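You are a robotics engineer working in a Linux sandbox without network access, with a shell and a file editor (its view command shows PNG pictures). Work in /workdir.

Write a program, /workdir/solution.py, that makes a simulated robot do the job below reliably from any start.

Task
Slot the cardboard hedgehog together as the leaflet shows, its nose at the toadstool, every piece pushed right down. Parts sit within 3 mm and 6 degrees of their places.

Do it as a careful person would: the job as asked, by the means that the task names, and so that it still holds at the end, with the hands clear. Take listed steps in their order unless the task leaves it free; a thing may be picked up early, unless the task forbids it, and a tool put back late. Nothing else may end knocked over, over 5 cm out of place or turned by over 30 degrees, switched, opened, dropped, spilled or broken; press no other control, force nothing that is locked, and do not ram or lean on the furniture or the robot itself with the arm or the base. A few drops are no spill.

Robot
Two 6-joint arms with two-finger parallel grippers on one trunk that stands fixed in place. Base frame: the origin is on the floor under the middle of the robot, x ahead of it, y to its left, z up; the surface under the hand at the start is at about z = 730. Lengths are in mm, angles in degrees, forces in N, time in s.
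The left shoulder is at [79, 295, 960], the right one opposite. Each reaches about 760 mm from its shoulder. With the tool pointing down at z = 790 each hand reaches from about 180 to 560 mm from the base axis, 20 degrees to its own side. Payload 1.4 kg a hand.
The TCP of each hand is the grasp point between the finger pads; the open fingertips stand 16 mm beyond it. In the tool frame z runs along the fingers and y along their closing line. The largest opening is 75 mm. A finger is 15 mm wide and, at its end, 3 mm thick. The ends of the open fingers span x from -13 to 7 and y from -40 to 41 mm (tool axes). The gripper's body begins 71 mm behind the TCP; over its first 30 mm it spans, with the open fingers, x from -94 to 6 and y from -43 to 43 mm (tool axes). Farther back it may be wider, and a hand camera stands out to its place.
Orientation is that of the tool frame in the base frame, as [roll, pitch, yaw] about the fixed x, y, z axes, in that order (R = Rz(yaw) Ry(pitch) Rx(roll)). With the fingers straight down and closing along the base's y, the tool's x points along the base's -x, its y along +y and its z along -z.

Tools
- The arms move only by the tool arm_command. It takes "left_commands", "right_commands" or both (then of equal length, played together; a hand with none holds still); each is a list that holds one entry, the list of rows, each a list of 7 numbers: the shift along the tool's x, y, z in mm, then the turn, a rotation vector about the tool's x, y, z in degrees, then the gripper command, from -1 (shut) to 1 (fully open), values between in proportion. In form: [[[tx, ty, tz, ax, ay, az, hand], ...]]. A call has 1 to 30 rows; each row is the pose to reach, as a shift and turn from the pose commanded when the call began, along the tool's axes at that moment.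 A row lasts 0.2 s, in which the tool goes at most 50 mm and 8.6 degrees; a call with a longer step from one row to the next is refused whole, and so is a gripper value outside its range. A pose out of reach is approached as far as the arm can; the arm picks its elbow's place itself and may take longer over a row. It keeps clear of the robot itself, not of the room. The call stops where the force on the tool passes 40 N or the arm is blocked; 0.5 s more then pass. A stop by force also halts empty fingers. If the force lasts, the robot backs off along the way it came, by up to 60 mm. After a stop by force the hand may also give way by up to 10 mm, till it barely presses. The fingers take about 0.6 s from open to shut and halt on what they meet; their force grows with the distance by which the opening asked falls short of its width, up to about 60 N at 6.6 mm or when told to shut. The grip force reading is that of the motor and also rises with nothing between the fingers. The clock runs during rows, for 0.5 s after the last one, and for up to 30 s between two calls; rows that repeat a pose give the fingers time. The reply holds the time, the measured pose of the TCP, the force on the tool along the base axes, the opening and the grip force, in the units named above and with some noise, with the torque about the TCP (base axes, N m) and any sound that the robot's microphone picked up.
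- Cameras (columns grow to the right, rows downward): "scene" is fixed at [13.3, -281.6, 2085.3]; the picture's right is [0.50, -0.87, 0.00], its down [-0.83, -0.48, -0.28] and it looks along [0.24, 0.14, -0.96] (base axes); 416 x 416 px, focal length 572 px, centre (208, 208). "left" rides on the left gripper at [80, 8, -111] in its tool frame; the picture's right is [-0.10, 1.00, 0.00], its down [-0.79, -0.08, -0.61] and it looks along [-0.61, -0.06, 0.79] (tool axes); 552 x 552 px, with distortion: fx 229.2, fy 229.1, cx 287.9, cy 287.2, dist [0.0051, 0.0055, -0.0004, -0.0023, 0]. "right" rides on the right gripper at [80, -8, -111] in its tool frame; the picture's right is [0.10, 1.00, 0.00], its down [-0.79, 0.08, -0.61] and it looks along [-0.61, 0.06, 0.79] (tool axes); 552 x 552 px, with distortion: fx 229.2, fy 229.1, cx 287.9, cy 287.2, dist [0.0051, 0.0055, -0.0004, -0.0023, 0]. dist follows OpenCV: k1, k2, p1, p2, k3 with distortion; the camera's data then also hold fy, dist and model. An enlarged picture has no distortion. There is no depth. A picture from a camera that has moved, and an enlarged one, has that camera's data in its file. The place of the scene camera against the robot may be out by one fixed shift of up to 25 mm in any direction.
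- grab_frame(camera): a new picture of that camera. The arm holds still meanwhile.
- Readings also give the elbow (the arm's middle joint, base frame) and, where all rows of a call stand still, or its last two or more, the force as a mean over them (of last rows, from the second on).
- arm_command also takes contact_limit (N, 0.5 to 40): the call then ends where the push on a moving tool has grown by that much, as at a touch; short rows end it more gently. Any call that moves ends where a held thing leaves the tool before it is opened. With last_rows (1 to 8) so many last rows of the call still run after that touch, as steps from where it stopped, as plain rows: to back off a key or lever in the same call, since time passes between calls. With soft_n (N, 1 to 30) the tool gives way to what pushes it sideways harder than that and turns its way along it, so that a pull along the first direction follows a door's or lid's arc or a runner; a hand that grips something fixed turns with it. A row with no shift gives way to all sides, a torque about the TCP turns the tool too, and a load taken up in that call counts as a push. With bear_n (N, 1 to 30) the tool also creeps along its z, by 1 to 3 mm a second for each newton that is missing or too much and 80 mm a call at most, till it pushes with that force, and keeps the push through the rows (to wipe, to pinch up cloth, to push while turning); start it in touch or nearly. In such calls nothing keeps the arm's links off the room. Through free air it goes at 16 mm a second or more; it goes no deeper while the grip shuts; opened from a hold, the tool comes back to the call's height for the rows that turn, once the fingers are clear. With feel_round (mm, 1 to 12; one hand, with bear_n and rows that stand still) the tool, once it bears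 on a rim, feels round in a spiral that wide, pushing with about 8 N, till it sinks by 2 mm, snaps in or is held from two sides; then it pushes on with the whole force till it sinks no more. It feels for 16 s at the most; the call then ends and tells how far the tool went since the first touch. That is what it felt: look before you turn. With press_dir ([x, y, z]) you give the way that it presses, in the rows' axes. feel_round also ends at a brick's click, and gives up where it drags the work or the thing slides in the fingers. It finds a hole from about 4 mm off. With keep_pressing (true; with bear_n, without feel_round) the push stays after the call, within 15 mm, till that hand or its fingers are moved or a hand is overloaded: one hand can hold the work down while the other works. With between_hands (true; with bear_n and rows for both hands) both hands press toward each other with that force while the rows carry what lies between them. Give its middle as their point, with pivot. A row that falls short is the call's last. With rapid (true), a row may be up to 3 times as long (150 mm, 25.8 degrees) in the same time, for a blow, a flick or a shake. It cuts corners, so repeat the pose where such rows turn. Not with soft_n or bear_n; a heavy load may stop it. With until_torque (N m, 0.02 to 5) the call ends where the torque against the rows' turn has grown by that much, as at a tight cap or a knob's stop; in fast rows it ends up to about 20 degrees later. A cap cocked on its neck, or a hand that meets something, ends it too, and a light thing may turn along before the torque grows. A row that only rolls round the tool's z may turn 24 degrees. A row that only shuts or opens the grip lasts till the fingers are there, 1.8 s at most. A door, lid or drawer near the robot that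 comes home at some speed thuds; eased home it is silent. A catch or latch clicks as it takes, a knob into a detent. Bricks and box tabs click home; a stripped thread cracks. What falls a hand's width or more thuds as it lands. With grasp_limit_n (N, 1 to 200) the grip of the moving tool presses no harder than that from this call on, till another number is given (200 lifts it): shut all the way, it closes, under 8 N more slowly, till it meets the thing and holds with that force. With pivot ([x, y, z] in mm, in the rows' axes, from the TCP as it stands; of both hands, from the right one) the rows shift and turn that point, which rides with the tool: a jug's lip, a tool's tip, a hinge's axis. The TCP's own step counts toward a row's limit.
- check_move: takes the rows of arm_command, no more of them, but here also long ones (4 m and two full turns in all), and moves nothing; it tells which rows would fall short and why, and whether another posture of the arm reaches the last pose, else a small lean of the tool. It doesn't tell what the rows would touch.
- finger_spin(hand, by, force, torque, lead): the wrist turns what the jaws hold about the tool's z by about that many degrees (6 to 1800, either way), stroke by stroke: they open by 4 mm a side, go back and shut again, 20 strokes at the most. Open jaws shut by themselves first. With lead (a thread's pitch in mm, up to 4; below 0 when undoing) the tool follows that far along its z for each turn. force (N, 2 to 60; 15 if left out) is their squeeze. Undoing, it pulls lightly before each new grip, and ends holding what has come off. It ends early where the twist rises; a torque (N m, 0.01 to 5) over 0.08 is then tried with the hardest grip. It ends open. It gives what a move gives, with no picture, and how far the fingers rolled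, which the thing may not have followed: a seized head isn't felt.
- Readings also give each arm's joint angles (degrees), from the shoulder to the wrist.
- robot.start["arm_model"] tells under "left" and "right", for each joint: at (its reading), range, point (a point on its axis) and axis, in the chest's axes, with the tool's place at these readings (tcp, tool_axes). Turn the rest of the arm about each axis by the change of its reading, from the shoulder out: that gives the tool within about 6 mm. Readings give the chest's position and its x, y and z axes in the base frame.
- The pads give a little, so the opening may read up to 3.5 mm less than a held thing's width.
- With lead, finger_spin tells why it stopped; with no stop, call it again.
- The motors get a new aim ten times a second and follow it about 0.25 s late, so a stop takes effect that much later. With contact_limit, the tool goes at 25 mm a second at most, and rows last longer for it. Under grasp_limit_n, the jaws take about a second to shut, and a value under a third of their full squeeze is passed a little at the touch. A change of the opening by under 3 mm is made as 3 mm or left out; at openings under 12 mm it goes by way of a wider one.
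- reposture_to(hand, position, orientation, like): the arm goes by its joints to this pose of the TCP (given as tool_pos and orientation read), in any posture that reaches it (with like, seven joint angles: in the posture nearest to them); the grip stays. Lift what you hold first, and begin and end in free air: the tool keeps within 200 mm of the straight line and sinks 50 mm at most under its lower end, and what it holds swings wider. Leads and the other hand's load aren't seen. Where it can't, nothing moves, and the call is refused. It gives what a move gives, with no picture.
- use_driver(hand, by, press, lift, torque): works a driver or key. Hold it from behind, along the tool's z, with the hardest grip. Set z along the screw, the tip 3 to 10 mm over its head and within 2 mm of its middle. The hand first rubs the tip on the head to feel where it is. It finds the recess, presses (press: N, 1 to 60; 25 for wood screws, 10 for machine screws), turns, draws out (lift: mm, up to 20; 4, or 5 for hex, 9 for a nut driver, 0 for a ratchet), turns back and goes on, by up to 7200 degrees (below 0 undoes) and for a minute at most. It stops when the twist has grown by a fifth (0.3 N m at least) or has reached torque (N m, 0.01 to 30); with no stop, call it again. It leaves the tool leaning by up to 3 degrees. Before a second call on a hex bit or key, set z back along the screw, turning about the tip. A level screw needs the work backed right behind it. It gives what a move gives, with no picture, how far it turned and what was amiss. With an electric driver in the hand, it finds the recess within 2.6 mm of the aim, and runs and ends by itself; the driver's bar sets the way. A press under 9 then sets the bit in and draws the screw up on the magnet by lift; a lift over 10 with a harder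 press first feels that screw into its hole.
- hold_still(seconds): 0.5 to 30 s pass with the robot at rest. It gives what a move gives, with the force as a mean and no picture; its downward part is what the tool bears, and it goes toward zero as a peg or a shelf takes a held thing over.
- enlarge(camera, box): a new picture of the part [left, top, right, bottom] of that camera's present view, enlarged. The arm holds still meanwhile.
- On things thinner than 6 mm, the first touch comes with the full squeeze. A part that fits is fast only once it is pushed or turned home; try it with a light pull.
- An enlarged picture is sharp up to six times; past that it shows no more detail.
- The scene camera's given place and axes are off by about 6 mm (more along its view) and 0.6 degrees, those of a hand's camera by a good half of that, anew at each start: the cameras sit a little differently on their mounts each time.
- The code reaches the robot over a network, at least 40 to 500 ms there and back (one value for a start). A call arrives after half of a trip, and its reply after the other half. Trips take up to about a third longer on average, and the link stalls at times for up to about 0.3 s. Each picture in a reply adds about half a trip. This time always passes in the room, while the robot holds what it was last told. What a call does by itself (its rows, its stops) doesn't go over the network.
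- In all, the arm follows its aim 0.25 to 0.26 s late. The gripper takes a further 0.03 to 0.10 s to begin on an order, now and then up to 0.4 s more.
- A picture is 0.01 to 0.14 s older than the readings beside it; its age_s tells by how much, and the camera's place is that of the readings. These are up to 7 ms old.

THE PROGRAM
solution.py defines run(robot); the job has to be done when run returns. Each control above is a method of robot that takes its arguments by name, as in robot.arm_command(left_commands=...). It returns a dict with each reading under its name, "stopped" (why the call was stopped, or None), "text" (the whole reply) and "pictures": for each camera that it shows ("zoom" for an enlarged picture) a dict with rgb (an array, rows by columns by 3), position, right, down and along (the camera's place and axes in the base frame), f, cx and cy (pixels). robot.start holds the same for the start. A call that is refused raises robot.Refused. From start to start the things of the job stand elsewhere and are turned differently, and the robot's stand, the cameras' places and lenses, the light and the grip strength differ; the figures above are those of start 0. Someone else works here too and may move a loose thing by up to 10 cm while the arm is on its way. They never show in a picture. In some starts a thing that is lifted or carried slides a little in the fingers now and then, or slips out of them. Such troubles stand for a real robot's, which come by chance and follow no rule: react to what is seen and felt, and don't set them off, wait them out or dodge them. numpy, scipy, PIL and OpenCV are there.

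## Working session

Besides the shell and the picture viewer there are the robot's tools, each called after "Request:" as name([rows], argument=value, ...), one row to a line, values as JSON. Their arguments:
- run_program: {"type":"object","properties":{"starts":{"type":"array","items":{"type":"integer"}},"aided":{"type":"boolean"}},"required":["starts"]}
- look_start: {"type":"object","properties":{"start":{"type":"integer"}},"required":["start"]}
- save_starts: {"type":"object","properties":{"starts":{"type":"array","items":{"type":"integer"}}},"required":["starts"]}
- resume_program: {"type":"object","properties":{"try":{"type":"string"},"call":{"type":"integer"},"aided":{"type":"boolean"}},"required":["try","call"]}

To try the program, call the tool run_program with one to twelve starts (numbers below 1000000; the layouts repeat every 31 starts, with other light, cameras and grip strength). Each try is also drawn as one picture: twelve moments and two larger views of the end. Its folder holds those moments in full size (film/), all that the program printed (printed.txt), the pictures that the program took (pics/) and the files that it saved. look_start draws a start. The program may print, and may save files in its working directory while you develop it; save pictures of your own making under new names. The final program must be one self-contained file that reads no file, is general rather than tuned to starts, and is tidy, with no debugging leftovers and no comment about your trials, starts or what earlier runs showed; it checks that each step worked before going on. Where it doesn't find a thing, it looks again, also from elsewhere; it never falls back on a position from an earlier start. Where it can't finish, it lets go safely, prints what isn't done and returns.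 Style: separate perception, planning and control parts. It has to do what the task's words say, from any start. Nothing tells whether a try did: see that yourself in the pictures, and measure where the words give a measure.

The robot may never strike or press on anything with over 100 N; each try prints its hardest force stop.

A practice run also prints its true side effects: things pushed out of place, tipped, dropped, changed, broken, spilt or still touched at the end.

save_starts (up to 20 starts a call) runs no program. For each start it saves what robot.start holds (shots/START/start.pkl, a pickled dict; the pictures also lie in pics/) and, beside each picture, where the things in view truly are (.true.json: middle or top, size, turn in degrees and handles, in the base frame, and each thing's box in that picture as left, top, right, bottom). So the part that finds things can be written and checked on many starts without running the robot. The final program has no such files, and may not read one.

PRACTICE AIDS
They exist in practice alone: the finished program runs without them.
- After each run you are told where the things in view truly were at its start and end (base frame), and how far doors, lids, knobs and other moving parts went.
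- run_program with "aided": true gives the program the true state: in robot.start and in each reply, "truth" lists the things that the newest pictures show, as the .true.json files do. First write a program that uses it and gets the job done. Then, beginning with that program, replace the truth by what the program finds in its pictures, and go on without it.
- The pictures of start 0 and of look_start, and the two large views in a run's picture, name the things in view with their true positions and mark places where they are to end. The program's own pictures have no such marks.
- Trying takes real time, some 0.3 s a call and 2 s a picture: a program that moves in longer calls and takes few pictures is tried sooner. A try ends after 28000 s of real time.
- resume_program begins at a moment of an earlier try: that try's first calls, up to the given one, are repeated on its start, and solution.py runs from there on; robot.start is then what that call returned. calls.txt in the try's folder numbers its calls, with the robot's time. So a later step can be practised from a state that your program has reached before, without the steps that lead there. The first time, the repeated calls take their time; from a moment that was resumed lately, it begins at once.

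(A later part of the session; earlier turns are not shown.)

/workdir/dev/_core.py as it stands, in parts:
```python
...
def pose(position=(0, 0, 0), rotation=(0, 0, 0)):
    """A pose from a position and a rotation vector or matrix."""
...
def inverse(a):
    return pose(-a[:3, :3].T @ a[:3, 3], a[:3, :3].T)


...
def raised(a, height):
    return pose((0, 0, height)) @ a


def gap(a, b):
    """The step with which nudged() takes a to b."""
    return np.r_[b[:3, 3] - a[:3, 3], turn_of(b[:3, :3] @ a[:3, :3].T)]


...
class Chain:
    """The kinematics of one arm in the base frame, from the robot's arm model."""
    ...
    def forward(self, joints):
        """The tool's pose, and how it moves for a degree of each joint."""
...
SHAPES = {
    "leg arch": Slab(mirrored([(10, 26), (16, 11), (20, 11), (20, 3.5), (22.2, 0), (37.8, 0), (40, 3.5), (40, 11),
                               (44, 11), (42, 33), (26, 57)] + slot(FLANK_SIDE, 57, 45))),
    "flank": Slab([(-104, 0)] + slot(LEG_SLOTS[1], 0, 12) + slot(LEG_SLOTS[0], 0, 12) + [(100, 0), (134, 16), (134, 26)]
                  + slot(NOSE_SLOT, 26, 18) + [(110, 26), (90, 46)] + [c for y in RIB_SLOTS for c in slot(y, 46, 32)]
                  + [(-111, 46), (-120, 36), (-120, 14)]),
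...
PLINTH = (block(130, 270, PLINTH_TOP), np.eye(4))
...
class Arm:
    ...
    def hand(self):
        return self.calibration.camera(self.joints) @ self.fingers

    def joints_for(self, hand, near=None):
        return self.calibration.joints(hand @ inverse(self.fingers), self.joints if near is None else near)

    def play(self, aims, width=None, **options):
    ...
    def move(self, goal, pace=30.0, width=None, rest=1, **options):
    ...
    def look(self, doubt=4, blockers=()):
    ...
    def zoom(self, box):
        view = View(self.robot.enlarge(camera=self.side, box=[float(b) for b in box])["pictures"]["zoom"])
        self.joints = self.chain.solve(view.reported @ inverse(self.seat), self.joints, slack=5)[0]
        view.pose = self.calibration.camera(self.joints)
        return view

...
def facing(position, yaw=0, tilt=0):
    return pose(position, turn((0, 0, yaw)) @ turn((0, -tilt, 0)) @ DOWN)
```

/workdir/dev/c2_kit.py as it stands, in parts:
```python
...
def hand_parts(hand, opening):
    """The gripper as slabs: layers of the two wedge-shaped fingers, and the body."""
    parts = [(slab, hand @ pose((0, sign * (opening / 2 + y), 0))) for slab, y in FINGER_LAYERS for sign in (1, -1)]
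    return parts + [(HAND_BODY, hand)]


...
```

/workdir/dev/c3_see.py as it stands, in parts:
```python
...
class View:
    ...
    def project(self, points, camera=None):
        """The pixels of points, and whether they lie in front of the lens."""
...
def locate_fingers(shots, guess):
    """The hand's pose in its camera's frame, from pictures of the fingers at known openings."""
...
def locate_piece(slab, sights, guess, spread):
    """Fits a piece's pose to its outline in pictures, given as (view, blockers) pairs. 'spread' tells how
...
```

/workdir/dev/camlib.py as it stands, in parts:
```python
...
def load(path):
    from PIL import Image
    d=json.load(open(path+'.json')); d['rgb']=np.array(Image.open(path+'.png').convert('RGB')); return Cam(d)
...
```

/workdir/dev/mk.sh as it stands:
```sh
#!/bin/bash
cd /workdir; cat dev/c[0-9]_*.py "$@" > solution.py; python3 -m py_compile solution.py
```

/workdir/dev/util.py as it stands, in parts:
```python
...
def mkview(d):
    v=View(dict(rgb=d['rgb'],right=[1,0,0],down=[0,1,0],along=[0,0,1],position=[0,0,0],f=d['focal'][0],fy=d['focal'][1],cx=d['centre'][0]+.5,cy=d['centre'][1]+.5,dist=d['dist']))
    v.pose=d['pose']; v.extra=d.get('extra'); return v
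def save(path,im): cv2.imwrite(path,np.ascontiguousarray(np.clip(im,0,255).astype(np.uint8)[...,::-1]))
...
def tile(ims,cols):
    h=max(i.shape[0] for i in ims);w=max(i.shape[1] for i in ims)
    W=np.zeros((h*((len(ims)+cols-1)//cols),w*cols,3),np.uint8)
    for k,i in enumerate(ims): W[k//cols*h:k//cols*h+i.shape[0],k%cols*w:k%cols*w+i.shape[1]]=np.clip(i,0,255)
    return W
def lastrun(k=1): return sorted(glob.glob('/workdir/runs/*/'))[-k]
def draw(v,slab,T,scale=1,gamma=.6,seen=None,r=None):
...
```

```bash
cd /workdir; ls runs/011_start5 runs/011_start5/pics | head -40; ls start0/pics; cat shots/0/pics/*scene*.true.json 2>/dev/null | head -c 3000; ls shots/0 shots/0/pics; ls pics | head
```

```text
runs/011_start5:
calls.txt
film
film.png
out.pkl
pics
printed.txt
solution.py

runs/011_start5/pics:
000_left.json
000_left.png
000_right.json
000_right.png
000_scene.json
000_scene.png
004_left.json
004_left.png
006_left.json
006_left.png
007_zoom.json
007_zoom.png
009_zoom.json
009_zoom.png
013_right.json
013_right.png
016_right.json
016_right.png
017_zoom.json
017_zoom.png
019_zoom.json
019_zoom.png
023_left.json
023_left.png
026_right.json
026_right.png
028_right.json
028_right.png
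030_right.json
030_right.png
000_left.json
000_left.png
000_right.json
000_right.png
000_scene.json
000_scene.png
{"time_s": 0.0, "things": [{"name": "leg arch", "centre": [450.0, 210.0, 778.0], "size": [5.0, 88.0, 57.0], "yaw": -90.0, "tilt": 0, "foot_top_z": [750.0, 807.0], "box": [108, 108, 129, 140]}, {"name": "leg arch", "centre": [450.0, -410.0, 778.0], "size": [5.0, 88.0, 57.0], "yaw": -90.0, "tilt": 0, "foot_top_z": [750.0, 807.0], "box": [332, 228, 351, 262]}, {"name": "hedgehog flank", "centre": [300.0, -93.0, 773.0], "size": [254.0, 5.0, 46.0], "yaw": -90.0, "tilt": 0, "foot_top_z": [750.0, 796.0], "box": [147, 206, 197, 237]}, {"name": "hedgehog flank", "centre": [245.0, -93.0, 773.0], "size": [254.0, 5.0, 46.0], "yaw": -90.0, "tilt": 0, "foot_top_z": [750.0, 796.0], "box": [134, 226, 221, 274]}, {"name": "yellow spiny rib", "centre": [450.0, 120.0, 777.0], "size": [5.0, 100.0, 53.0], "yaw": -90.0, "tilt": 0, "foot_top_z": [750.0, 803.0], "box": [138, 125, 161, 160]}, {"name": "orange spiny rib", "centre": [450.0, 75.0, 781.0], "size": [5.0, 116.0, 61.0], "yaw": -90.0, "tilt": 0, "foot_top_z": [750.0, 811.0], "box": [153, 131, 178, 171]}, {"name": "red spiny rib", "centre": [285.0, 165.0, 785.0], "size": [5.0, 132.0, 69.0], "yaw": -90.0, "tilt": 0, "foot_top_z": [750.0, 819.0], "box": [82, 165, 114, 212]}, {"name": "brown spiny rib", "centre": [285.0, 75.0, 788.0], "size": [5.0, 148.0, 77.0], "yaw": -90.0, "tilt": 0, "foot_top_z": [750.0, 827.0], "box": [112, 179, 147, 233]}, {"name": "brown spiny rib", "centre": [285.0, -365.0, 788.0], "size": [5.0, 148.0, 77.0], "yaw": -90.0, "tilt": 0, "foot_top_z": [750.0, 827.0], "box": [275, 269, 307, 326]}, {"name": "red spiny rib", "centre": [285.0, -275.0, 785.0], "size": [5.0, 132.0, 69.0], "yaw": -90.0, "tilt": 0,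 "foot_top_z": [750.0, 819.0], "box": [251, 253, 271, 290]}, {"name": "orange spiny rib", "centre": [450.0, -320.0, 781.0], "size": [5.0, 116.0, 61.0], "yaw": -90.0, "tilt": 0, "foot_top_z": [750.0, 811.0], "box": [295, 207, 319, 249]}, {"name": "yellow spiny rib", "centre": [285.0, -320.0, 777.0], "size": [5.0, 100.0, 53.0], "yaw": -90.0, "tilt": 0, "foot_top_z": [750.0, 803.0], "box": [263, 269, 285, 307]}, {"name": "ear piece", "centre": [450.0, 165.0, 775.0], "size": [5.0, 61.0, 51.0], "yaw": -90.0, "tilt": 0, "foot_top_z": [750.0, 801.0], "box": [125, 118, 141, 144]}, {"name": "nose piece", "centre": [450.0, -275.0, 767.0], "size": [5.0, 44.0, 35.0], "yaw": -90.0, "tilt": 0, "foot_top_z": [750.0, 785.0], "box": [285, 210, 295, 227]}, {"name": "card apple", "centre": [285.0, -410.0, 783.0], "size": [56.0, 5.0, 66.0], "yaw": 0.0, "tilt": 0, "foot_top_z": [750.0, 816.0], "box": [303, 295, 317, 317]}, {"name": "card toadstool", "centre": [285.0, 210.0, 776.0], "size": [38.0, 5.0, 52.0], "yaw": 0.0, "tilt": 0, "foot_top_z": [750.0, 802.0], "box": [76, 169, 86, 183]}]}shots/0:
pics
start.pkl

shots/0/pics:
000_left.json
000_left.png
000_left.true.json
000_right.json
000_right.png
000_right.true.json
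000_scene.json
000_scene.png
000_scene.true.json
all_scene.png
leaf.png
m.png
m2.png
```

View /workdir/start0/pics/000_left.png

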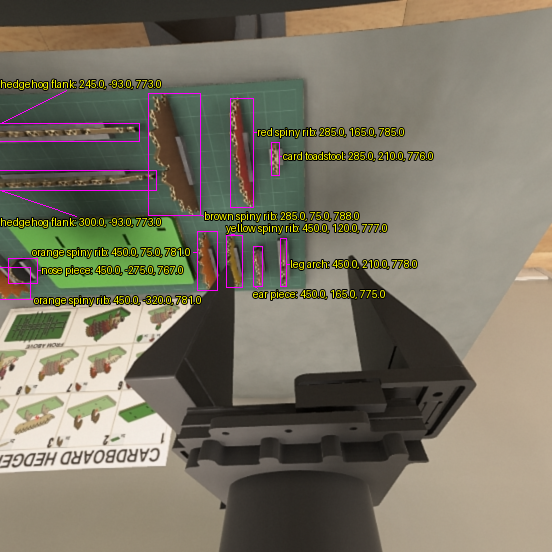

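View /workdir/start0/pics/000_right.png

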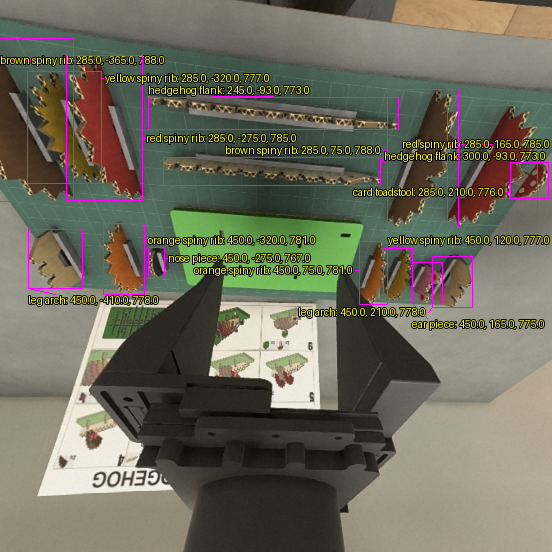

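View /workdir/shots/0/pics/leaf.png

```text
The path /workdir/shots/0/pics/leaf.png does not exist. Please provide a valid path.
```

```bash
cd /workdir; cat runs/011_start5/printed.txt | head -60; ls runs/002_start0 runs/004_start5 runs/005_start5; python3 - <<'E'
import pickle,numpy as np
s=pickle.load(open('shots/0/start.pkl','rb'))
print(s.keys())
print(s['arm_model']['left'])
print(s['text'][:1500] if 'text' in s else '')
E
```

```text
left look [6.9 0.9 2.4 0.5 2.6 0.1] [246.   433.     0.95   0.88] [0.32 0.22 0.15 0.04 0.06 0.02]
left look [-0.1  1.6 -1.2  0.4  0.1 -0. ] [269.   561.     0.83   0.91] [0.13 0.12 0.08 0.02 0.03 0.01]
[-0.77  2.93  1.19 -0.03 -0.13  0.25] 0.9186046511627907
right look [ 3.4 -1.9 -1.3 -1.1  0.1 -1.6] [264.   410.     0.98   0.97] [0.28 0.2  0.15 0.03 0.05 0.01]
right look [-2.1  0.9  0.4  0.1  0.3  0.1] [258.   566.     0.95   0.96] [0.13 0.11 0.09 0.02 0.03 0.01]
[ 2.7   4.43  0.13 -0.63 -0.05 -0.  ] 0.872093023255814
left look [-1.9 -0.3  1.1  0.3 -0.3 -0.2] [241.   135.     0.86   0.84] [0.22 0.16 0.18 0.03 0.04 0.03]
right look [ 3.1  2.3  0.4  0.4 -0.3  0.3] [ 59.   367.     0.97   0.98] [0.27 0.2  0.2  0.05 0.07 0.02]
right look [ 0.2 -0.1 -0.2  0.  -0.   0. ] [ 31.   330.     1.     0.96] [0.17 0.14 0.15 0.04 0.06 0.02]
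right look [-0.2 -1.5  0.1 -0.   0.  -0.3] [ 23.   295.     1.     0.94] [0.15 0.13 0.14 0.04 0.06 0.02]
right look [-0.   0.  -0.3 -0.1  0.   0. ] [ 24.   301.     1.     0.95] [0.15 0.12 0.14 0.04 0.06 0.02]
arch grip [ 0.9  0.3 -0.3 -0.2  0.1  0.2] 4.0 57.5
right look [-1.2  1.8  0.3 -0.3  0.2  0.2] [255.   504.     0.96   0.96] [0.09 0.12 0.09 0.02 0.03 0.01]
left look [ 0.2  0.2 -0.1 -0.   0.  -0. ] [240.   138.     0.85   0.84] [0.21 0.15 0.18 0.03 0.04 0.03]
right look [ 0.7 -0.6 -0.9  0.2 -0.4 -0.2] [229.   447.     0.99   0.96] [0.2  0.16 0.16 0.03 0.04 0.02]
right look [-0.1 -0.3 -0.3  0.  -0.  -0.1] [190.   432.     1.     0.97] [0.13 0.12 0.11 0.02 0.03 0.02]
right look [-0.8  0.1 -0.5 -0.  -0.2 -0. ] [167.   385.     0.99   0.95] [0.11 0.13 0.1  0.03 0.03 0.02]
right look [ 0.1  0.6  0.1 -0.1 -0.1  0.2] [186.   405.     0.97   0.94] [0.1  0.12 0.1  0.03 0.03 0.02]
brown grip [ 0.2  0.5 -0.5  0.2  0.1  0.1] 4.3 58.5
right look [-0.7  0.7  0.3 -0.2  0.5  0.1] [224.   594.     0.96   0.97] [0.15 0.15 0.08 0.03 0.03 0.01]
left look [ 0.1  0.2  0.1 -0.   0.   0. ] [225.   137.     0.86   0.85] [0.22 0.17 0.19 0.04 0.04 0.03]
right look [ 0.8 -0.9  0.3  0.1 -0.1 -0.3] [223.   626.     0.99   0.97] [0.17 0.13 0.11 0.02 0.04 0.01]
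right look [-0.1  0.7 -0.1  0.1 -0.1  0.2] [195.   642.     0.99   0.96] [0.1  0.09 0.08 0.02 0.03 0.01]
right look [-0.3 -0.1 -0.4  0.  -0.1  0. ] [159.   601.     0.9    0.97] [0.08 0.09 0.07 0.02 0.03 0.01]
right look [ 0.2 -1.  -0.  -0.  -0.  -0.3] [180.   615.     0.93   0.95] [0.08 0.08 0.07 0.02 0.03 0.01]
red grip [-0.6  0.  -0.7  0.2  0.1  0.2] 4.2 58.2
right look [-0.4  0.9  0.1 -0.2  0.4  0.3] [223.   663.     0.96   0.97] [0.13 0.14 0.07 0.03 0.03 0.01]
left look [-0.1  0.1 -0.1  0.  -0.   0. ] [225.   135.     0.86   0.91] [0.22 0.17 0.18 0.04 0.04 0.03]
right look [ 0.5 -0.7  1.2  0.2  0.1 -0.1] [133.   429.     0.99   0.97] [0.2  0.16 0.11 0.03 0.05 0.02]
right look [-0.  -0.4  0.   0.  -0.  -0. ] [ 99.   432.     0.98   0.93] [0.13 0.11 0.08 0.03 0.05 0.02]
right look [ 0.4  1.3  0.  -0.  -0.   0.2] [ 89.   387.     0.96   0.93] [0.11 0.1  0.08 0.03 0.04 0.02]
right look [-0.4 -0.3 -0.2 -0.   0.  -0. ] [ 88.   419.     0.98   0.92] [0.11 0.1  0.07 0.03 0.04 0.02]
orange grip [ 0.3 -0.3  0.6 -0.1  0.1  0. ] 4.4 57.6
right look [-0.8  0.2  0.1 -0.2  0.1  0.1] [257.   573.     0.95   0.97] [0.1  0.11 0.08 0.02 0.03 0.01]
left look [ 0.1  0.1  0.  -0.   0.   0. ] [229.   134.     0.86   0.87] [0.22 0.16 0.18 0.03 0.04 0.03]
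right look [ 0.5 -0.5 -0.8  0.2 -0.3 -0.3] [219.   596.     1.     0.98] [0.15 0.12 0.11 0.02 0.04 0.01]
right look [-0.4 -0.2 -0.5  0.  -0.3 -0.1] [167.   545.     0.95   0.94] [0.1  0.1  0.08 0.02 0.03 0.01]
right look [ 0.6  0.7  0.1 -0.   0.1  0.2] [117.   503.     1.     0.96] [0.09 0.08 0.08 0.02 0.03 0.01]
right look [-0.2  0.2 -0.   0.   0.  -0. ] [124.   505.     0.99   0.97] [0.08 0.08 0.08 0.02 0.03 0.01]
yellow grip [-0.  -0.5 -1.8 -0.1  0.1 -0.2] 4.2 57.9
right look [-0.1 -0.4  0.1 -0.2  0.3 -0. ] [215.   721.     0.96   0.95] [0.11 0.11 0.06 0.02 0.03 0.01]
left look [-0.   0.1 -0.1  0.  -0.   0. ] [233.   134.     0.87   0.87] [0.22 0.16 0.18 0.03 0.04 0.03]
right look [ 0.1 -0.4  1.   0.1  0.1 -0.1] [165.   467.     0.99   0.96] [0.14 0.1  0.09 0.02 0.04 0.01]
right look [0.1 0.9 0.  0.  0.  0.2] [130.   388.     0.96   0.92] [0.08 0.07 0.07 0.02 0.04 0.01]
right look [-0.  -0.3  0.1  0.   0.  -0. ] [117.   360.     1.     0.91] [0.06 0.06 0.06 0.02 0.03 0.01]
right look [ 0.3 -1.3 -0.2 -0.1  0.  -0.2] [120.   362.     0.97   0.93] [0.06 0.06 0.06 0.02 0.03 0.01]
nose grip [ 0.3  0.2 -0.8  0.   0.   0.1] 4.3 57.7
right look [-1.3  1.2 -0.6 -0.1 -0.1  0.3] [245.   587.     0.88   0.95] [0.08 0.09 0.08 0.02 0.03 0.01]
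left look [ 0.1  0.1 -0.  -0.   0.   0. ] [244.   130.     0.87   0.84] [0.21 0.16 0.18 0.03 0.04 0.03]
right look [ 1.4 -1.6 -0.7  0.2 -0.3 -0.2] [197.   501.     1.     0.94] [0.18 0.16 0.17 0.03 0.04 0.02]
right look [-0.9  0.5 -0.2  0.  -0.2 -0.1] [164.   495.     0.99   0.95] [0.12 0.12 0.13 0.03 0.03 0.02]
right look [0.8 1.1 0.2 0.  0.  0.3] [ 88.   451.     1.     0.95] [0.13 0.13 0.14 0.04 0.04 0.02]
right look [-0.1 -0.3 -0.1 -0.   0.  -0.1] [ 87.   455.     1.     0.96] [0.14 0.13 0.15 0.04 0.04 0.02]
apple grip [-0.8 -1.1 -1.2  0.   0.  -0. ] 4.3 58.1
right look [-0.7  0.2  0.1 -0.2  0.3  0. ] [218.   729.     0.95   0.98] [0.12 0.12 0.07 0.02 0.03 0.01]
left look [-0.1  0.  -0.   0.  -0.   0. ] [243.   134.     0.86   0.84] [0.21 0.16 0.18 0.03 0.04 0.03]
right look [ 3.6  3.4  0.1 -0.2 -0.1 -0.2] [245.   351.     0.98   0.97] [0.12 0.13 0.08 0.03 0.03 0.01]
right look [-0.7  1.3  0.1 -0.1 -0.   0.2] [202.   279.     0.97   0.96] [0.08 0.1  0.07 0.03 0.02 0.01]
right look [ 0.  -0.1  0.1 -0.  -0.  -0. ] [173.   214.     0.92   0.95] [0.08 0.1  0.07 0.03 0.03 0.02]
right look [-0.2 -0.2 -0.1  0.   0.   0. ] [194.   245.     0.92   0.96] [0.08 0.09 0.07 0.03 0.03 0.01]
runs/002_start0:
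calls.txt
film
film.png
pics
printed.txt
solution.py

runs/004_start5:
calls.txt
film
film.png
pics
printed.txt
solution.py

runs/005_start5:
calls.txt
film
film.png
log.pkl
pics
printed.txt
solution.py
dict_keys(['stopped', 'text', 't', 'left_tool_pos', 'left_orientation', 'left_wrist_force', 'left_moment', 'left_opening', 'left_grasp_force', 'left_joint angles', 'left_elbow', 'right_tool_pos', 'right_orientation', 'right_wrist_force', 'right_moment', 'right_opening', 'right_grasp_force', 'right_joint angles', 'right_elbow', 'chest position', 'chest axes', 'pictures', 'arm_model'])
{'at': [13.38, 10.01, 0.0, 85.55, 84.32, 90.03, 13.43], 'range': [[-148.0, 173.0], [-88.0, 118.0], [0.0, 0.0], [2.0, 175.0], [-88.0, 88.0], [2.0, 178.0], [-118.0, 118.0]], 'point': [[60.0, 300.0, -40.9], [79.5, 295.3, 0.0], [79.5, 295.3, 0.0], [124.1, 284.7, 260.0], [367.0, 227.0, 296.0], [405.6, 217.8, 222.0], [367.2, 226.9, 186.7]], 'axis': [[0.0, 0.0, -1.0], [0.2314, 0.9729, 0.0], [0.0, 0.0, 0.0], [0.2314, 0.9729, 0.0], [0.2314, 0.9729, 0.0], [0.9729, -0.2314, 0.002], [-0.0021, 0.0, 1.0]], 'slides': [False, False, False, False, False, False, False], 'tcp': [323.5, 226.9, 55.6], 'tool_axes': [[-1.0, -0.0009, -0.0021], [-0.0009, 1.0, 0.0], [0.0021, 0.0, -1.0]]}
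t: 0.0
left_tool_pos: [323.6, 227.0, 1015.8]
left_orientation: [-180.0, 0.1, -179.9]
left_wrist_force: [-0.2, -0.5, 0.4]
left_moment: [0.03, 0.0, -0.01]
left_opening: 75.0
left_grasp_force: 0.1
left_joint angles: [13.4, 10.0, 0.0, 85.6, 84.3, 90.0, 13.4]
left_elbow: [123.9, 285.0, 1219.9]
right_tool_pos: [320.6, -91.4, 969.6]
right_orientation: [-179.7, -0.1, -179.8]
right_wrist_force: [0.4, 0.1, 0.2]
right_moment: [-0.05, 0.0, 0.0]
right_opening: 75.0
right_grasp_force: 0.0
right_joint angles: [34.5, 21.8, 0.0, 80.9, 77.5, 90.2, 34.3]
right_elbow: [157.0, -232.9, 1205.0]
chest position: [-0.1, 0.1, 959.9]
chest axes: [[1.0, 0.0004, 0.0], [-0.0004, 1.0, 0.0], [0.0, 0.0, 1.0]]
```

```bash
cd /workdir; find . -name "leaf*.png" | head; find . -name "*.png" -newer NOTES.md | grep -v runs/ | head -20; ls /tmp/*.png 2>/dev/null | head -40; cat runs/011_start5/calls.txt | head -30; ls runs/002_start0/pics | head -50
```

```text
./pics/leaf.png
./pics/m2.png
./pics/m.png
1 2.7 s arm_command
2 5.0 s arm_command
3 5.3 s grab_frame
4 7.2 s arm_command
5 7.5 s grab_frame
6 7.9 s enlarge
7 9.8 s arm_command
8 10.1 s enlarge
9 12.4 s arm_command
10 14.2 s arm_command
11 14.5 s grab_frame
12 16.6 s arm_command
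13 16.9 s grab_frame
14 17.3 s enlarge
15 19.6 s arm_command
16 19.9 s enlarge
17 22.2 s arm_command
18 26.2 s arm_command
19 26.4 s grab_frame
20 29.0 s arm_command
21 29.2 s grab_frame
22 30.8 s arm_command
23 31.0 s grab_frame
24 33.0 s arm_command
25 33.2 s grab_frame
26 34.5 s arm_command
27 36.7 s arm_command
28 37.0 s grab_frame
29 37.4 s enlarge
30 40.0 s arm_command
000_left.json
000_left.png
000_right.json
000_right.png
000_scene.json
000_scene.png
001_zoom.json
001_zoom.png
002_zoom.json
002_zoom.png
003_zoom.json
003_zoom.png
004_zoom.json
004_zoom.png
005_zoom.json
005_zoom.png
006_zoom.json
006_zoom.png
007_zoom.json
007_zoom.png
008_zoom.json
008_zoom.png
```

View /workdir/pics/leaf.png

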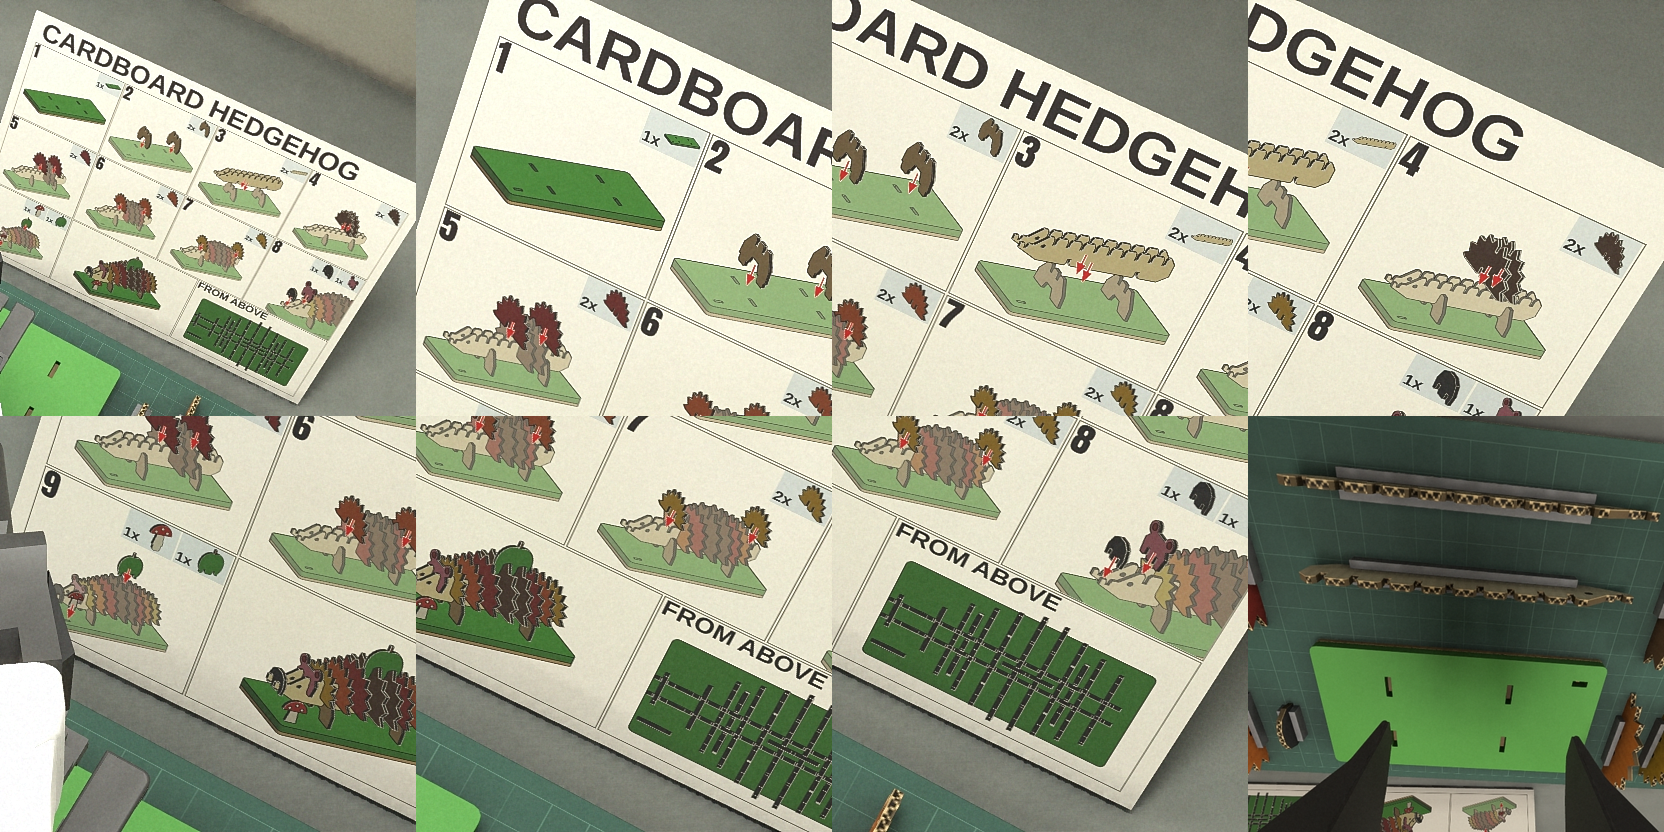

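```bash
cd /workdir; cat > dev/id1.py <<'E'
import sys; sys.path.insert(0,'/workdir/dev')
from util import *
out=pickle.load(open('runs/011_start5/out.pkl','rb'))
st=pickle.load(open('shots/5/start.pkl','rb'))
for side,log in zip(('left','right'),out['logs']):
    ch=Chain(st,side)
    E=[];T=[];D=[]
    for b,a,aim,f,m in log:
        tool,J=ch.forward(a)
        # J: mm/deg, axes
        tau=J[:3].T@np.array(f)*180/np.pi/1000+J[3:].T@np.array(m)
        E.append(aim-a);T.append(tau);D.append(a-b)
    E=np.array(E);T=np.array(T);D=np.array(D)
    print(side,len(E))
    for j in range(6):
        A=np.c_[E[:,j],np.ones(len(E))]
        c,res,_,_=np.linalg.lstsq(A,T[:,j],rcond=None)
        r=T[:,j]-A@c
        pos=D[:,j]>1;neg=D[:,j]<-1
        print(j,'k Nm/deg',c.round(3),'Nm/rad',(c[0]*57.3).round(1),'res',r.std().round(3),'err +',E[pos,j].mean().round(2),E[pos,j].std().round(2),'err -',E[neg,j].mean().round(2),E[neg,j].std().round(2),'max',np.abs(E[:,j]).max().round(2))
E
python3 dev/id1.py
```

```text
left 36
0 k Nm/deg [-0.356 -0.021] Nm/rad -20.4 res 0.206 err + -0.01 0.12 err - -0.09 0.08 max 0.26
1 k Nm/deg [-0.002  0.006] Nm/rad -0.1 res 0.223 err + 0.32 0.23 err - -0.1 0.32 max 0.73
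2 k Nm/deg [-0.457 -0.008] Nm/rad -26.2 res 0.418 err + -0.01 0.2 err - -0.17 0.37 max 0.99
3 k Nm/deg [0.214 0.012] Nm/rad 12.3 res 0.326 err + -0.01 0.18 err - 0.02 0.29 max 0.92
4 k Nm/deg [-0.04  0.01] Nm/rad -2.3 res 0.099 err + 0.09 0.13 err - -0.18 0.08 max 0.38
5 k Nm/deg [-0.07   0.003] Nm/rad -4.0 res 0.05 err + 0.02 0.11 err - -0.09 0.16 max 0.38
right 118
0 k Nm/deg [-0.291 -0.022] Nm/rad -16.6 res 0.192 err + 0.06 0.08 err - -0.1 0.06 max 0.35
1 k Nm/deg [-0.533 -0.016] Nm/rad -30.5 res 0.364 err + 0.21 0.28 err - -0.24 0.3 max 1.02
2 k Nm/deg [-0.626  0.031] Nm/rad -35.9 res 0.481 err + 0.1 0.36 err - -0.2 0.25 max 1.36
3 k Nm/deg [0.077 0.03 ] Nm/rad 4.4 res 0.302 err + 0.26 0.21 err - -0.04 0.42 max 1.89
4 k Nm/deg [-0.081  0.009] Nm/rad -4.7 res 0.088 err + 0.27 0.11 err - -0.13 0.09 max 0.9
5 k Nm/deg [-0.051  0.001] Nm/rad -2.9 res 0.041 err + 0.2 0.13 err - -0.08 0.07 max 0.5
```

```bash
cd /workdir; cat > dev/h.py <<'E'
import pickle, glob, os, time
np.set_printoptions(suppress=True,linewidth=170)
class Tap:
    def __init__(s,robot,n=0): s.r=robot; s.n=n; s.start=robot.start; s.Refused=robot.Refused
    def __getattr__(s,name):
        if name.startswith('__') or name=='r': raise AttributeError(name)
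        f=getattr(s.r,name)
        def g(**k):
            s.n+=1
            return f(**k)
        return g
    def __getstate__(s): return dict(n=s.n)
def checkpoint(name,tap,state):
    import copyreg
    for c in list(globals().values()):
        if isinstance(c,type) and c.__module__==Tap.__module__: pass
    class P(pickle.Pickler):
        def persistent_id(self,o):
            if isinstance(o,type) and globals().get(o.__name__) is o: return ('cls',o.__name__)
            if isinstance(o,Slab):
                for k,v in SHAPES.items():
                    if v is o: return ('shape',k)
    P(open(f'ck_{name}.pkl','wb')).dump((tap,state)); print('CK',name,'call',tap.n)
def restore(robot,path):
    class U(pickle.Unpickler):
        def persistent_load(self,p): return globals()[p[1]] if p[0]=='cls' else SHAPES[p[1]]
    tap,state=U(open(path,'rb')).load(); tap.r=robot; tap.start=robot.start; tap.Refused=robot.Refused
    return tap,state
OUT={}
def keep(name,v,extra=None):
    OUT[name]=dict(rgb=v.rgb.astype(np.uint8),pose=v.pose,focal=v.focal,centre=v.centre,dist=v.distortion,extra=extra)
def dump(): pickle.dump(OUT,open('out.pkl','wb'))
E
cat > dev/t1.py <<'E'
def watch(o,point,size):
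    px=View0[o.side].project(np.array(point))[0]; h=size*229/np.linalg.norm(point-View0[o.side].pose[:3,3])/2
    return o.zoom([px[0]-h,px[1]-h,px[0]+h,px[1]+h])
View0={}
def run(robot):
    robot=Tap(robot)
    kit=pose((475,-50,750))
    L=Arm(robot,'left',kit);R=Arm(robot,'right',kit)
    R.move(facing((-150,-250,210),0,0))
    for a,s in ((L,1),(R,-1)):
        a.move(facing((-110,150*s,190),0,0)); a.look(25)
        a.move(facing((-60,60*s,130),0,10)); a.look(12)
        sh=[(a.zoom([180,190,400,410]),a.opening)]
        a.move(a.hand,width=24,rest=4); sh.append((a.zoom([180,190,400,410]),a.opening))
        F,q=locate_fingers(sh,a.fingers); print(gap(np.eye(4),inverse(a.fingers)@F).round(2),q); a.fingers=F
        a.move(facing((-110,200*s,190),0,0))
    L.move(facing((-60,130,205),-80,45),width=0); View0['left']=L.look(8)
    a=R;tilt=15;h=57
    P=pose((25,-310,0)); G=facing((-16*np.sin(np.radians(tilt)),0,h-24+16*np.cos(np.radians(tilt))),0,tilt)
    G=facing((-16*np.sin(np.radians(tilt)),0,h-22+16*np.cos(np.radians(tilt))),0,tilt)
    a.move(raised(P@G,70),width=24); a.look(8); a.move(raised(P@G,20)); a.look(4); a.move(P@G,pace=5); a.look(3); a.move(P@G)
    a.move(a.hand,width=0,rest=5); v=a.look(3); G=inverse(P)@a.hand; print('grip',a.opening)
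    a.move(raised(a.hand,30),pace=5);a.move(raised(a.hand,60))
    T=pose((0,-69,7)); slab=SHAPES['leg arch']
    a.move(raised(T@G,80)); a.move(raised(T@G,22)); a.look(8); a.move(raised(T@G,18)); a.look(3)
    def obs(name,G):
        S=a.hand@inverse(G)
        z=watch(L,S[:3,3]+[0,0,28],120); own=a.zoom([190,130,390,330])
        S2,sd,sh=locate_piece(slab,[(z,hand_parts(a.hand,5)+[PLINTH]),(own,hand_parts(a.hand,5)+[PLINTH])],S,[2,.5,2,.3,2,.3])
        print(name,'pred',gap(T,S).round(2),'seen',gap(T,S2).round(2),sd.round(2),np.round(sh,2))
        keep(name,z,S2);keep(name+'o',own,S2); return S2
    S2=obs('hover',G); G=inverse(S2)@a.hand
    checkpoint('hover',robot,(L,R,G,View0))
    # stiffness: press on the plinth beside the slot
    T2=pose((0,-50,18))
    a.move(raised(T2@G,6)); a.look(3)
    q0=a.joints_for(T2@G)[0]
    for d in (0,4,8,14,20,28):
        q=a.joints_for(raised(T2@G,-d))[0]
        a.play([(a.aim+q)/2,q,q,q]); r=a.reply
        print(d,'err',(a.aim-a.joints).round(2),'F',r['right_wrist_force'],r['right_moment'],'pos',gap(T2,a.hand@inverse(G)).round(1))
        OUT['press%d'%d]=(a.aim,a.joints,r['right_wrist_force'],r['right_moment'])
        if d in (8,28): a.look(3)
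    a.move(raised(T2@G,6),pace=5); a.look(3); obs('after',G)
    dump()
E
dev/mk.sh dev/h.py dev/t1.py
```

```text
(no output)
```

Request:
run_program(starts=[5])

```text
start 5: the program ran to its end; ended at 62 s after 51 calls; force stops 0; side effects: hog legs is still touched; picture: runs/012_start5/film.png
truly, at the start (base frame, mm): leg arch middle [500.0, 260.0, 778.0], turned -90.0 degrees; leg arch middle [500.0, -360.0, 778.0], turned -90.0 degrees; hedgehog flank middle [350.0, -43.0, 773.0], turned -90.0 degrees; hedgehog flank middle [295.0, -43.0, 773.0], turned -90.0 degrees; yellow spiny rib middle [500.0, 170.0, 777.0], turned -90.0 degrees; orange spiny rib middle [500.0, 125.0, 781.0], turned -90.0 degrees; red spiny rib middle [335.0, 215.0, 785.0], turned -90.0 degrees; brown spiny rib middle [335.0, 125.0, 788.0], turned -90.0 degrees; brown spiny rib middle [335.0, -315.0, 788.0], turned -90.0 degrees; red spiny rib middle [335.0, -225.0, 785.0], turned -90.0 degrees; orange spiny rib middle [500.0, -270.0, 781.0], turned -90.0 degrees; yellow spiny rib middle [335.0, -270.0, 777.0], turned -90.0 degrees; ear piece middle [500.0, 215.0, 775.0], turned -90.0 degrees; nose piece middle [500.0, -225.0, 767.0], turned -90.0 degrees; card apple middle [335.0, -360.0, 783.0], turned 0.0 degrees; card toadstool middle [335.0, 260.0, 776.0], turned 0.0 degrees
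truly, at the end (base frame, mm): leg arch middle [474.0, -100.0, 802.0], turned -90.0 degrees; hedgehog flank middle [350.0, -43.0, 773.0], turned -90.0 degrees; hedgehog flank middle [295.0, -43.0, 773.0], turned -90.0 degrees; orange spiny rib middle [500.0, 125.0, 781.0], turned -90.0 degrees; red spiny rib middle [335.0, 215.0, 785.0], turned -90.0 degrees; brown spiny rib middle [335.0, 125.0, 788.0], turned -90.0 degrees; brown spiny rib middle [335.0, -315.0, 788.0], turned -90.0 degrees; red spiny rib middle [335.0, -225.0, 785.0], turned -90.0 degrees; orange spiny rib middle [500.0, -270.0, 781.0], turned -90.0 degrees; yellow spiny rib middle [335.0, -270.0, 777.0], turned -90.0 degrees; nose piece middle [500.0, -225.0, 767.0], turned -90.0 degrees; card apple middle [335.0, -360.0, 783.0], turned 0.0 degrees; card toadstool middle [335.0, 260.0, 776.0], turned 0.0 degrees; meadow plinth middle [475.0, -50.0, 759.0], turned -90.0 degrees; hedgehog board middle [415.0, -50.0, 747.0], turned -90.0 degrees; hedgehog leaflet middle [695.0, 68.0, 863.0], turned -90.0 degrees
3 0.01]
[-0.65  2.92  1.2   0.03 -0.1   0.29] 0.9011627906976745
right look [ 2.8 -2.1 -1.7 -1.   0.  -1.6] [264.   409.     1.     0.86] [0.23 0.17 0.1  0.03 0.04 0.01]
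right look [-1.8  0.8  0.6  0.1  0.3  0. ] [259.   579.     1.     0.87] [0.1  0.08 0.06 0.02 0.03 0.01]
[ 2.77  4.42  0.11 -0.62 -0.04  0.  ] 0.8430232558139535
left look [-2.3 -0.4  0.7  0.2 -0.1 -0.3] [288.   155.     1.     0.73] [0.19 0.1  0.14 0.03 0.03 0.02]
right look [ 3.6  2.6  0.3  0.4 -0.2  0.2] [ 53.   359.     1.     0.88] [0.17 0.15 0.13 0.04 0.05 0.02]
right look [ 0.1 -0.  -0.2  0.  -0.   0. ] [ 29.   326.     1.     0.83] [0.11 0.1  0.1  0.03 0.04 0.02]
right look [-0.  -1.4  0.1  0.  -0.  -0.2] [ 22.   283.     1.     0.84] [0.1  0.09 0.09 0.03 0.04 0.02]
right look [-0.3  0.3 -0.1 -0.   0.  -0. ] [ 23.   300.     1.     0.84] [0.09 0.08 0.09 0.03 0.04 0.02]
grip 4.1
right look [-0.9  1.5  0.1 -0.3  0.2  0.3] [219.   310.     0.99   0.85] [0.06 0.06 0.05 0.01 0.02 0.01]
right look [ 0.3  0.1 -0.1  0.  -0.  -0. ] [218.   294.     0.99   0.83] [0.06 0.06 0.05 0.01 0.02 0.01]
hover pred [-0.33 -0.68 17.95  0.05  0.06 -0.2 ] seen [-0.93 -0.45 18.03 -0.35  0.22 -0.1 ] [0.02 0.03 0.02 0.05 0.05 0.06] [0.94 0.62]
CK hover call 37
right look [ 0.6 -1.2 -0.   0.   0.1 -0.2] [244.   261.     1.     0.86] [0.06 0.06 0.05 0.01 0.02 0.01]
0 err [ 0.14  0.07  0.46 -0.49  0.01 -0.12] F [-0.3, -0.7, 0.3] [0.03, -0.01, -0.01] pos [ 1.2 -0.5  2.4  0.1 -0.  -0.3]
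4 err [ 0.18  0.37  0.26 -0.3   0.18  0.14] F [3.8, 2.1, 2.3] [-0.04, 0.17, -0.01] pos [ 1.6 -0.2 -0.1  0.3 -0.2 -0. ]
8 err [ 0.11  0.7   0.57 -0.94  0.18  0.17] F [1.3, 1.2, 3.8] [-0.03, 0.21, -0.04] pos [ 1.3  0.3 -0.4  0.3 -0.2  0.1]
right look [-0.1 -0.1  0.3 -0.   0.   0. ] [240.   242.     1.     0.87] [0.06 0.06 0.05 0.02 0.02 0.01]
14 err [ 0.1   1.29  0.93 -1.82  0.11  0.19] F [2.5, 1.5, 6.9] [-0.08, 0.32, 0.0] pos [ 1.4  0.1 -0.6  0.2 -0.3  0.1]
20 err [ 0.1   1.9   1.26 -2.66  0.07  0.2 ] F [1.2, 0.8, 8.8] [-0.1, 0.39, -0.03] pos [ 1.6 -0.  -0.8  0.2 -0.4  0.1]
28 err [ 0.1   2.61  1.87 -3.92  0.21  0.4 ] F [1.2, 0.7, 11.8] [-0.11, 0.48, 0.01] pos [ 1.8  0.5 -1.2  0.3 -0.4  0.3]
right look [ 0.1  0.1  0.9  0.  -0.1 -0. ] [241.   240.     1.     0.86] [0.06 0.06 0.05 0.01 0.02 0.01]
right look [ 0.2 -0.2 -1.4 -0.   0.1 -0. ] [245.   270.     1.     0.87] [0.06 0.06 0.05 0.01 0.02 0.01]
after pred [-2.01 18.67 16.   -0.13  0.56  0.14] seen [-2.07 18.66 16.28 -0.1   0.71  0.1 ] [0.02 0.03 0.02 0.05 0.05 0.05] [0.96 0.7 ]
```

```bash
cd /workdir; cat > dev/id2.py <<'E'
import sys; sys.path.insert(0,'/workdir/dev')
from util import *
out=pickle.load(open(lastrun()+'out.pkl','rb'))
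st=pickle.load(open('shots/5/start.pkl','rb'))
ch=Chain(st,'right')
for k,v in out.items():
    if k.startswith('press'):
        aim,q,f,m=v
        tool,J=ch.forward(q)
        tau=J[:3].T@np.array(f)*180/np.pi/1000+J[3:].T@np.array(m)
        print(k,q.round(1),(aim-q).round(2),tau.round(2),(-tau/np.radians(aim-q)).round(0))
ims=[]
for k in ('hover','hovero','after','aftero'):
    v=mkview(out[k]); ims.append(draw(v,SHAPES['leg arch'],v.extra))
save('pics/m.png',tile(ims,2))
E
python3 dev/id2.py; ls runs/012_start5
```

```text
press0 [26.  43.4 80.  42.5 96.1 23.9] [ 0.14  0.07  0.46 -0.49  0.01 -0.12] [-0.24 -0.07  0.09  0.11  0.06 -0.01] [ 100.   66.  -11.   13. -258.   -6.]
press4 [26.  43.5 80.5 41.6 95.9 23.7] [ 0.18  0.37  0.26 -0.3   0.18  0.14] [ 0.09 -1.44 -1.86 -0.93 -0.07  0.09] [ -29.  222.  408. -176.   24.  -37.]
press8 [26.1 43.5 80.6 41.6 95.9 23.7] [ 0.11  0.7   0.57 -0.94  0.18  0.17] [ 0.19 -1.7  -1.34 -0.29 -0.14  0.09] [-104.  138.  134.  -18.   44.  -30.]
press14 [26.1 43.4 80.8 41.3 95.9 23.7] [ 0.1   1.29  0.93 -1.82  0.11  0.19] [ 0.11 -3.11 -2.42 -0.53 -0.11  0.05] [-64. 138. 149. -17.  59. -15.]
press20 [26.1 43.4 80.9 41.1 96.  23.6] [ 0.1   1.9   1.26 -2.66  0.07  0.2 ] [ 0.06 -3.67 -2.35 -0.14 -0.1   0.05] [-32. 110. 107.  -3.  88. -13.]
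press28 [26.1 43.5 80.9 41.  95.8 23.4] [ 0.1   2.61  1.87 -3.92  0.21  0.4 ] [ 0.06 -4.9  -3.02 -0.12 -0.13  0.  ] [-31. 108.  93.  -2.  36.  -1.]
calls.txt
ck_hover.pkl
film
film.png
out.pkl
pics
printed.txt
solution.py
```

View /workdir/pics/m.png

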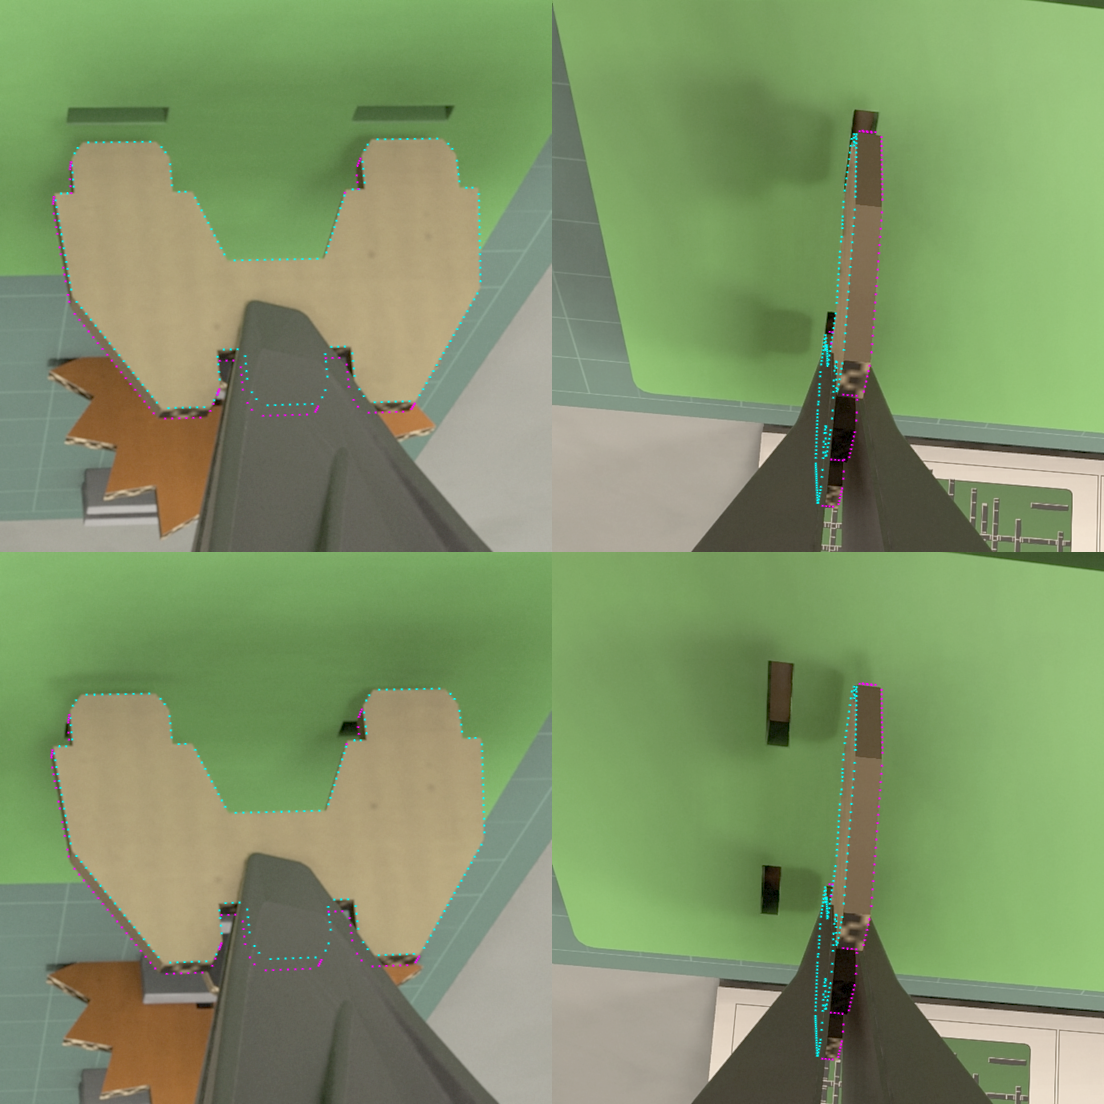

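```bash
cd /workdir; cat >> dev/h.py <<'E'
View0={}
def watch(o,point,size):
    px=View0[o.side].project(np.array(point))[0]; h=size*229/np.linalg.norm(point-View0[o.side].pose[:3,3])/2
    return o.zoom([px[0]-h,px[1]-h,px[0]+h,px[1]+h])
KP=np.radians([80,80,80,10,10,10])*1000
def give(a,q,hand,point,force):
    tool,J=a.chain.forward(q)
    M=np.cross(np.asarray(point)-hand[:3,3],force)
    return (np.degrees(J[:3].T@np.asarray(force,float))+J[3:].T@M)/KP
E
cat > dev/t2.py <<'E'
def run(robot):
    robot,(L,R,G,V)=restore(robot,'/workdir/runs/012_start5/ck_hover.pkl'); View0.update(V)
    a=R; T=pose((0,-69,7)); slab=SHAPES['leg arch']
    def obs(name,G):
        S=a.hand@inverse(G)
        z=watch(L,S[:3,3]+[0,0,28],120); own=a.zoom([190,130,390,330])
        S2,sd,sh=locate_piece(slab,[(z,hand_parts(a.hand,5)+[PLINTH]),(own,hand_parts(a.hand,5)+[PLINTH])],S,[2,.5,2,.3,2,.3])
        print(name,'pred',gap(T,S).round(2),'seen',gap(T,S2).round(2),sd.round(2),np.round(sh,2))
        keep(name,z,S2);keep(name+'o',own,S2); return S2
    def at(y,z,lean): return T@pose((0,y,z),(-lean,0,0))
    def go(keys,name):
        aims=[];q=a.joints
        for S,f in keys:
            q=a.joints_for(S@G,q)[0]; aims.append(q+give(a,q,S@G,S[:3,3],f))
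        a.play(aims); r=a.reply
        print(name,'pos',gap(T,a.hand@inverse(G)).round(1),'F',r['right_wrist_force'],r['right_moment'])
    for err in (0,-2,2):
        a.move(at(-2.5+err,15,8)@G); a.look(3); print('hover',gap(T,a.hand@inverse(G)).round(1))
        go([(at(-2.5+err,13,8),(0,0,0)),(at(-2.5+err,11,8),(0,0,-1)),(at(-2.5+err,11,8),(0,0,-2))],'touch')
        go([(at(-2.5+err+k,11-k*.6,8),(0,k*.2,-2)) for k in np.linspace(.5,5,6)],'slide')
        obs('slid%d'%err,G)
        go([(at(err*(1-k),8-8*k,8-8*k),(0,1-k,-2-k)) for k in np.linspace(.1,1,6)],'right')
        go([(at(0,0,0),(0,0,-6))]*2,'press'); a.look(3)
        obs('in%d'%err,G)
        if err==2: break
        a.move(raised(a.hand,22),pace=4); a.look(3); G=inverse(obs('out%d'%err,G))@a.hand
    go([(at(0,0,0),(0,0,-12))]*3,'press')
    go([(at(0,0,0),(0,0,0))]*3,'relax')
    a.play([a.aim]*4,width=14); S=a.hand@inverse(G); a.move(raised(a.hand,30),pace=5); a.look(3)
    G=inverse(S)@a.hand; obs('end',G)
    dump()
E
dev/mk.sh dev/h.py dev/t2.py
```

```text
(no output)
```

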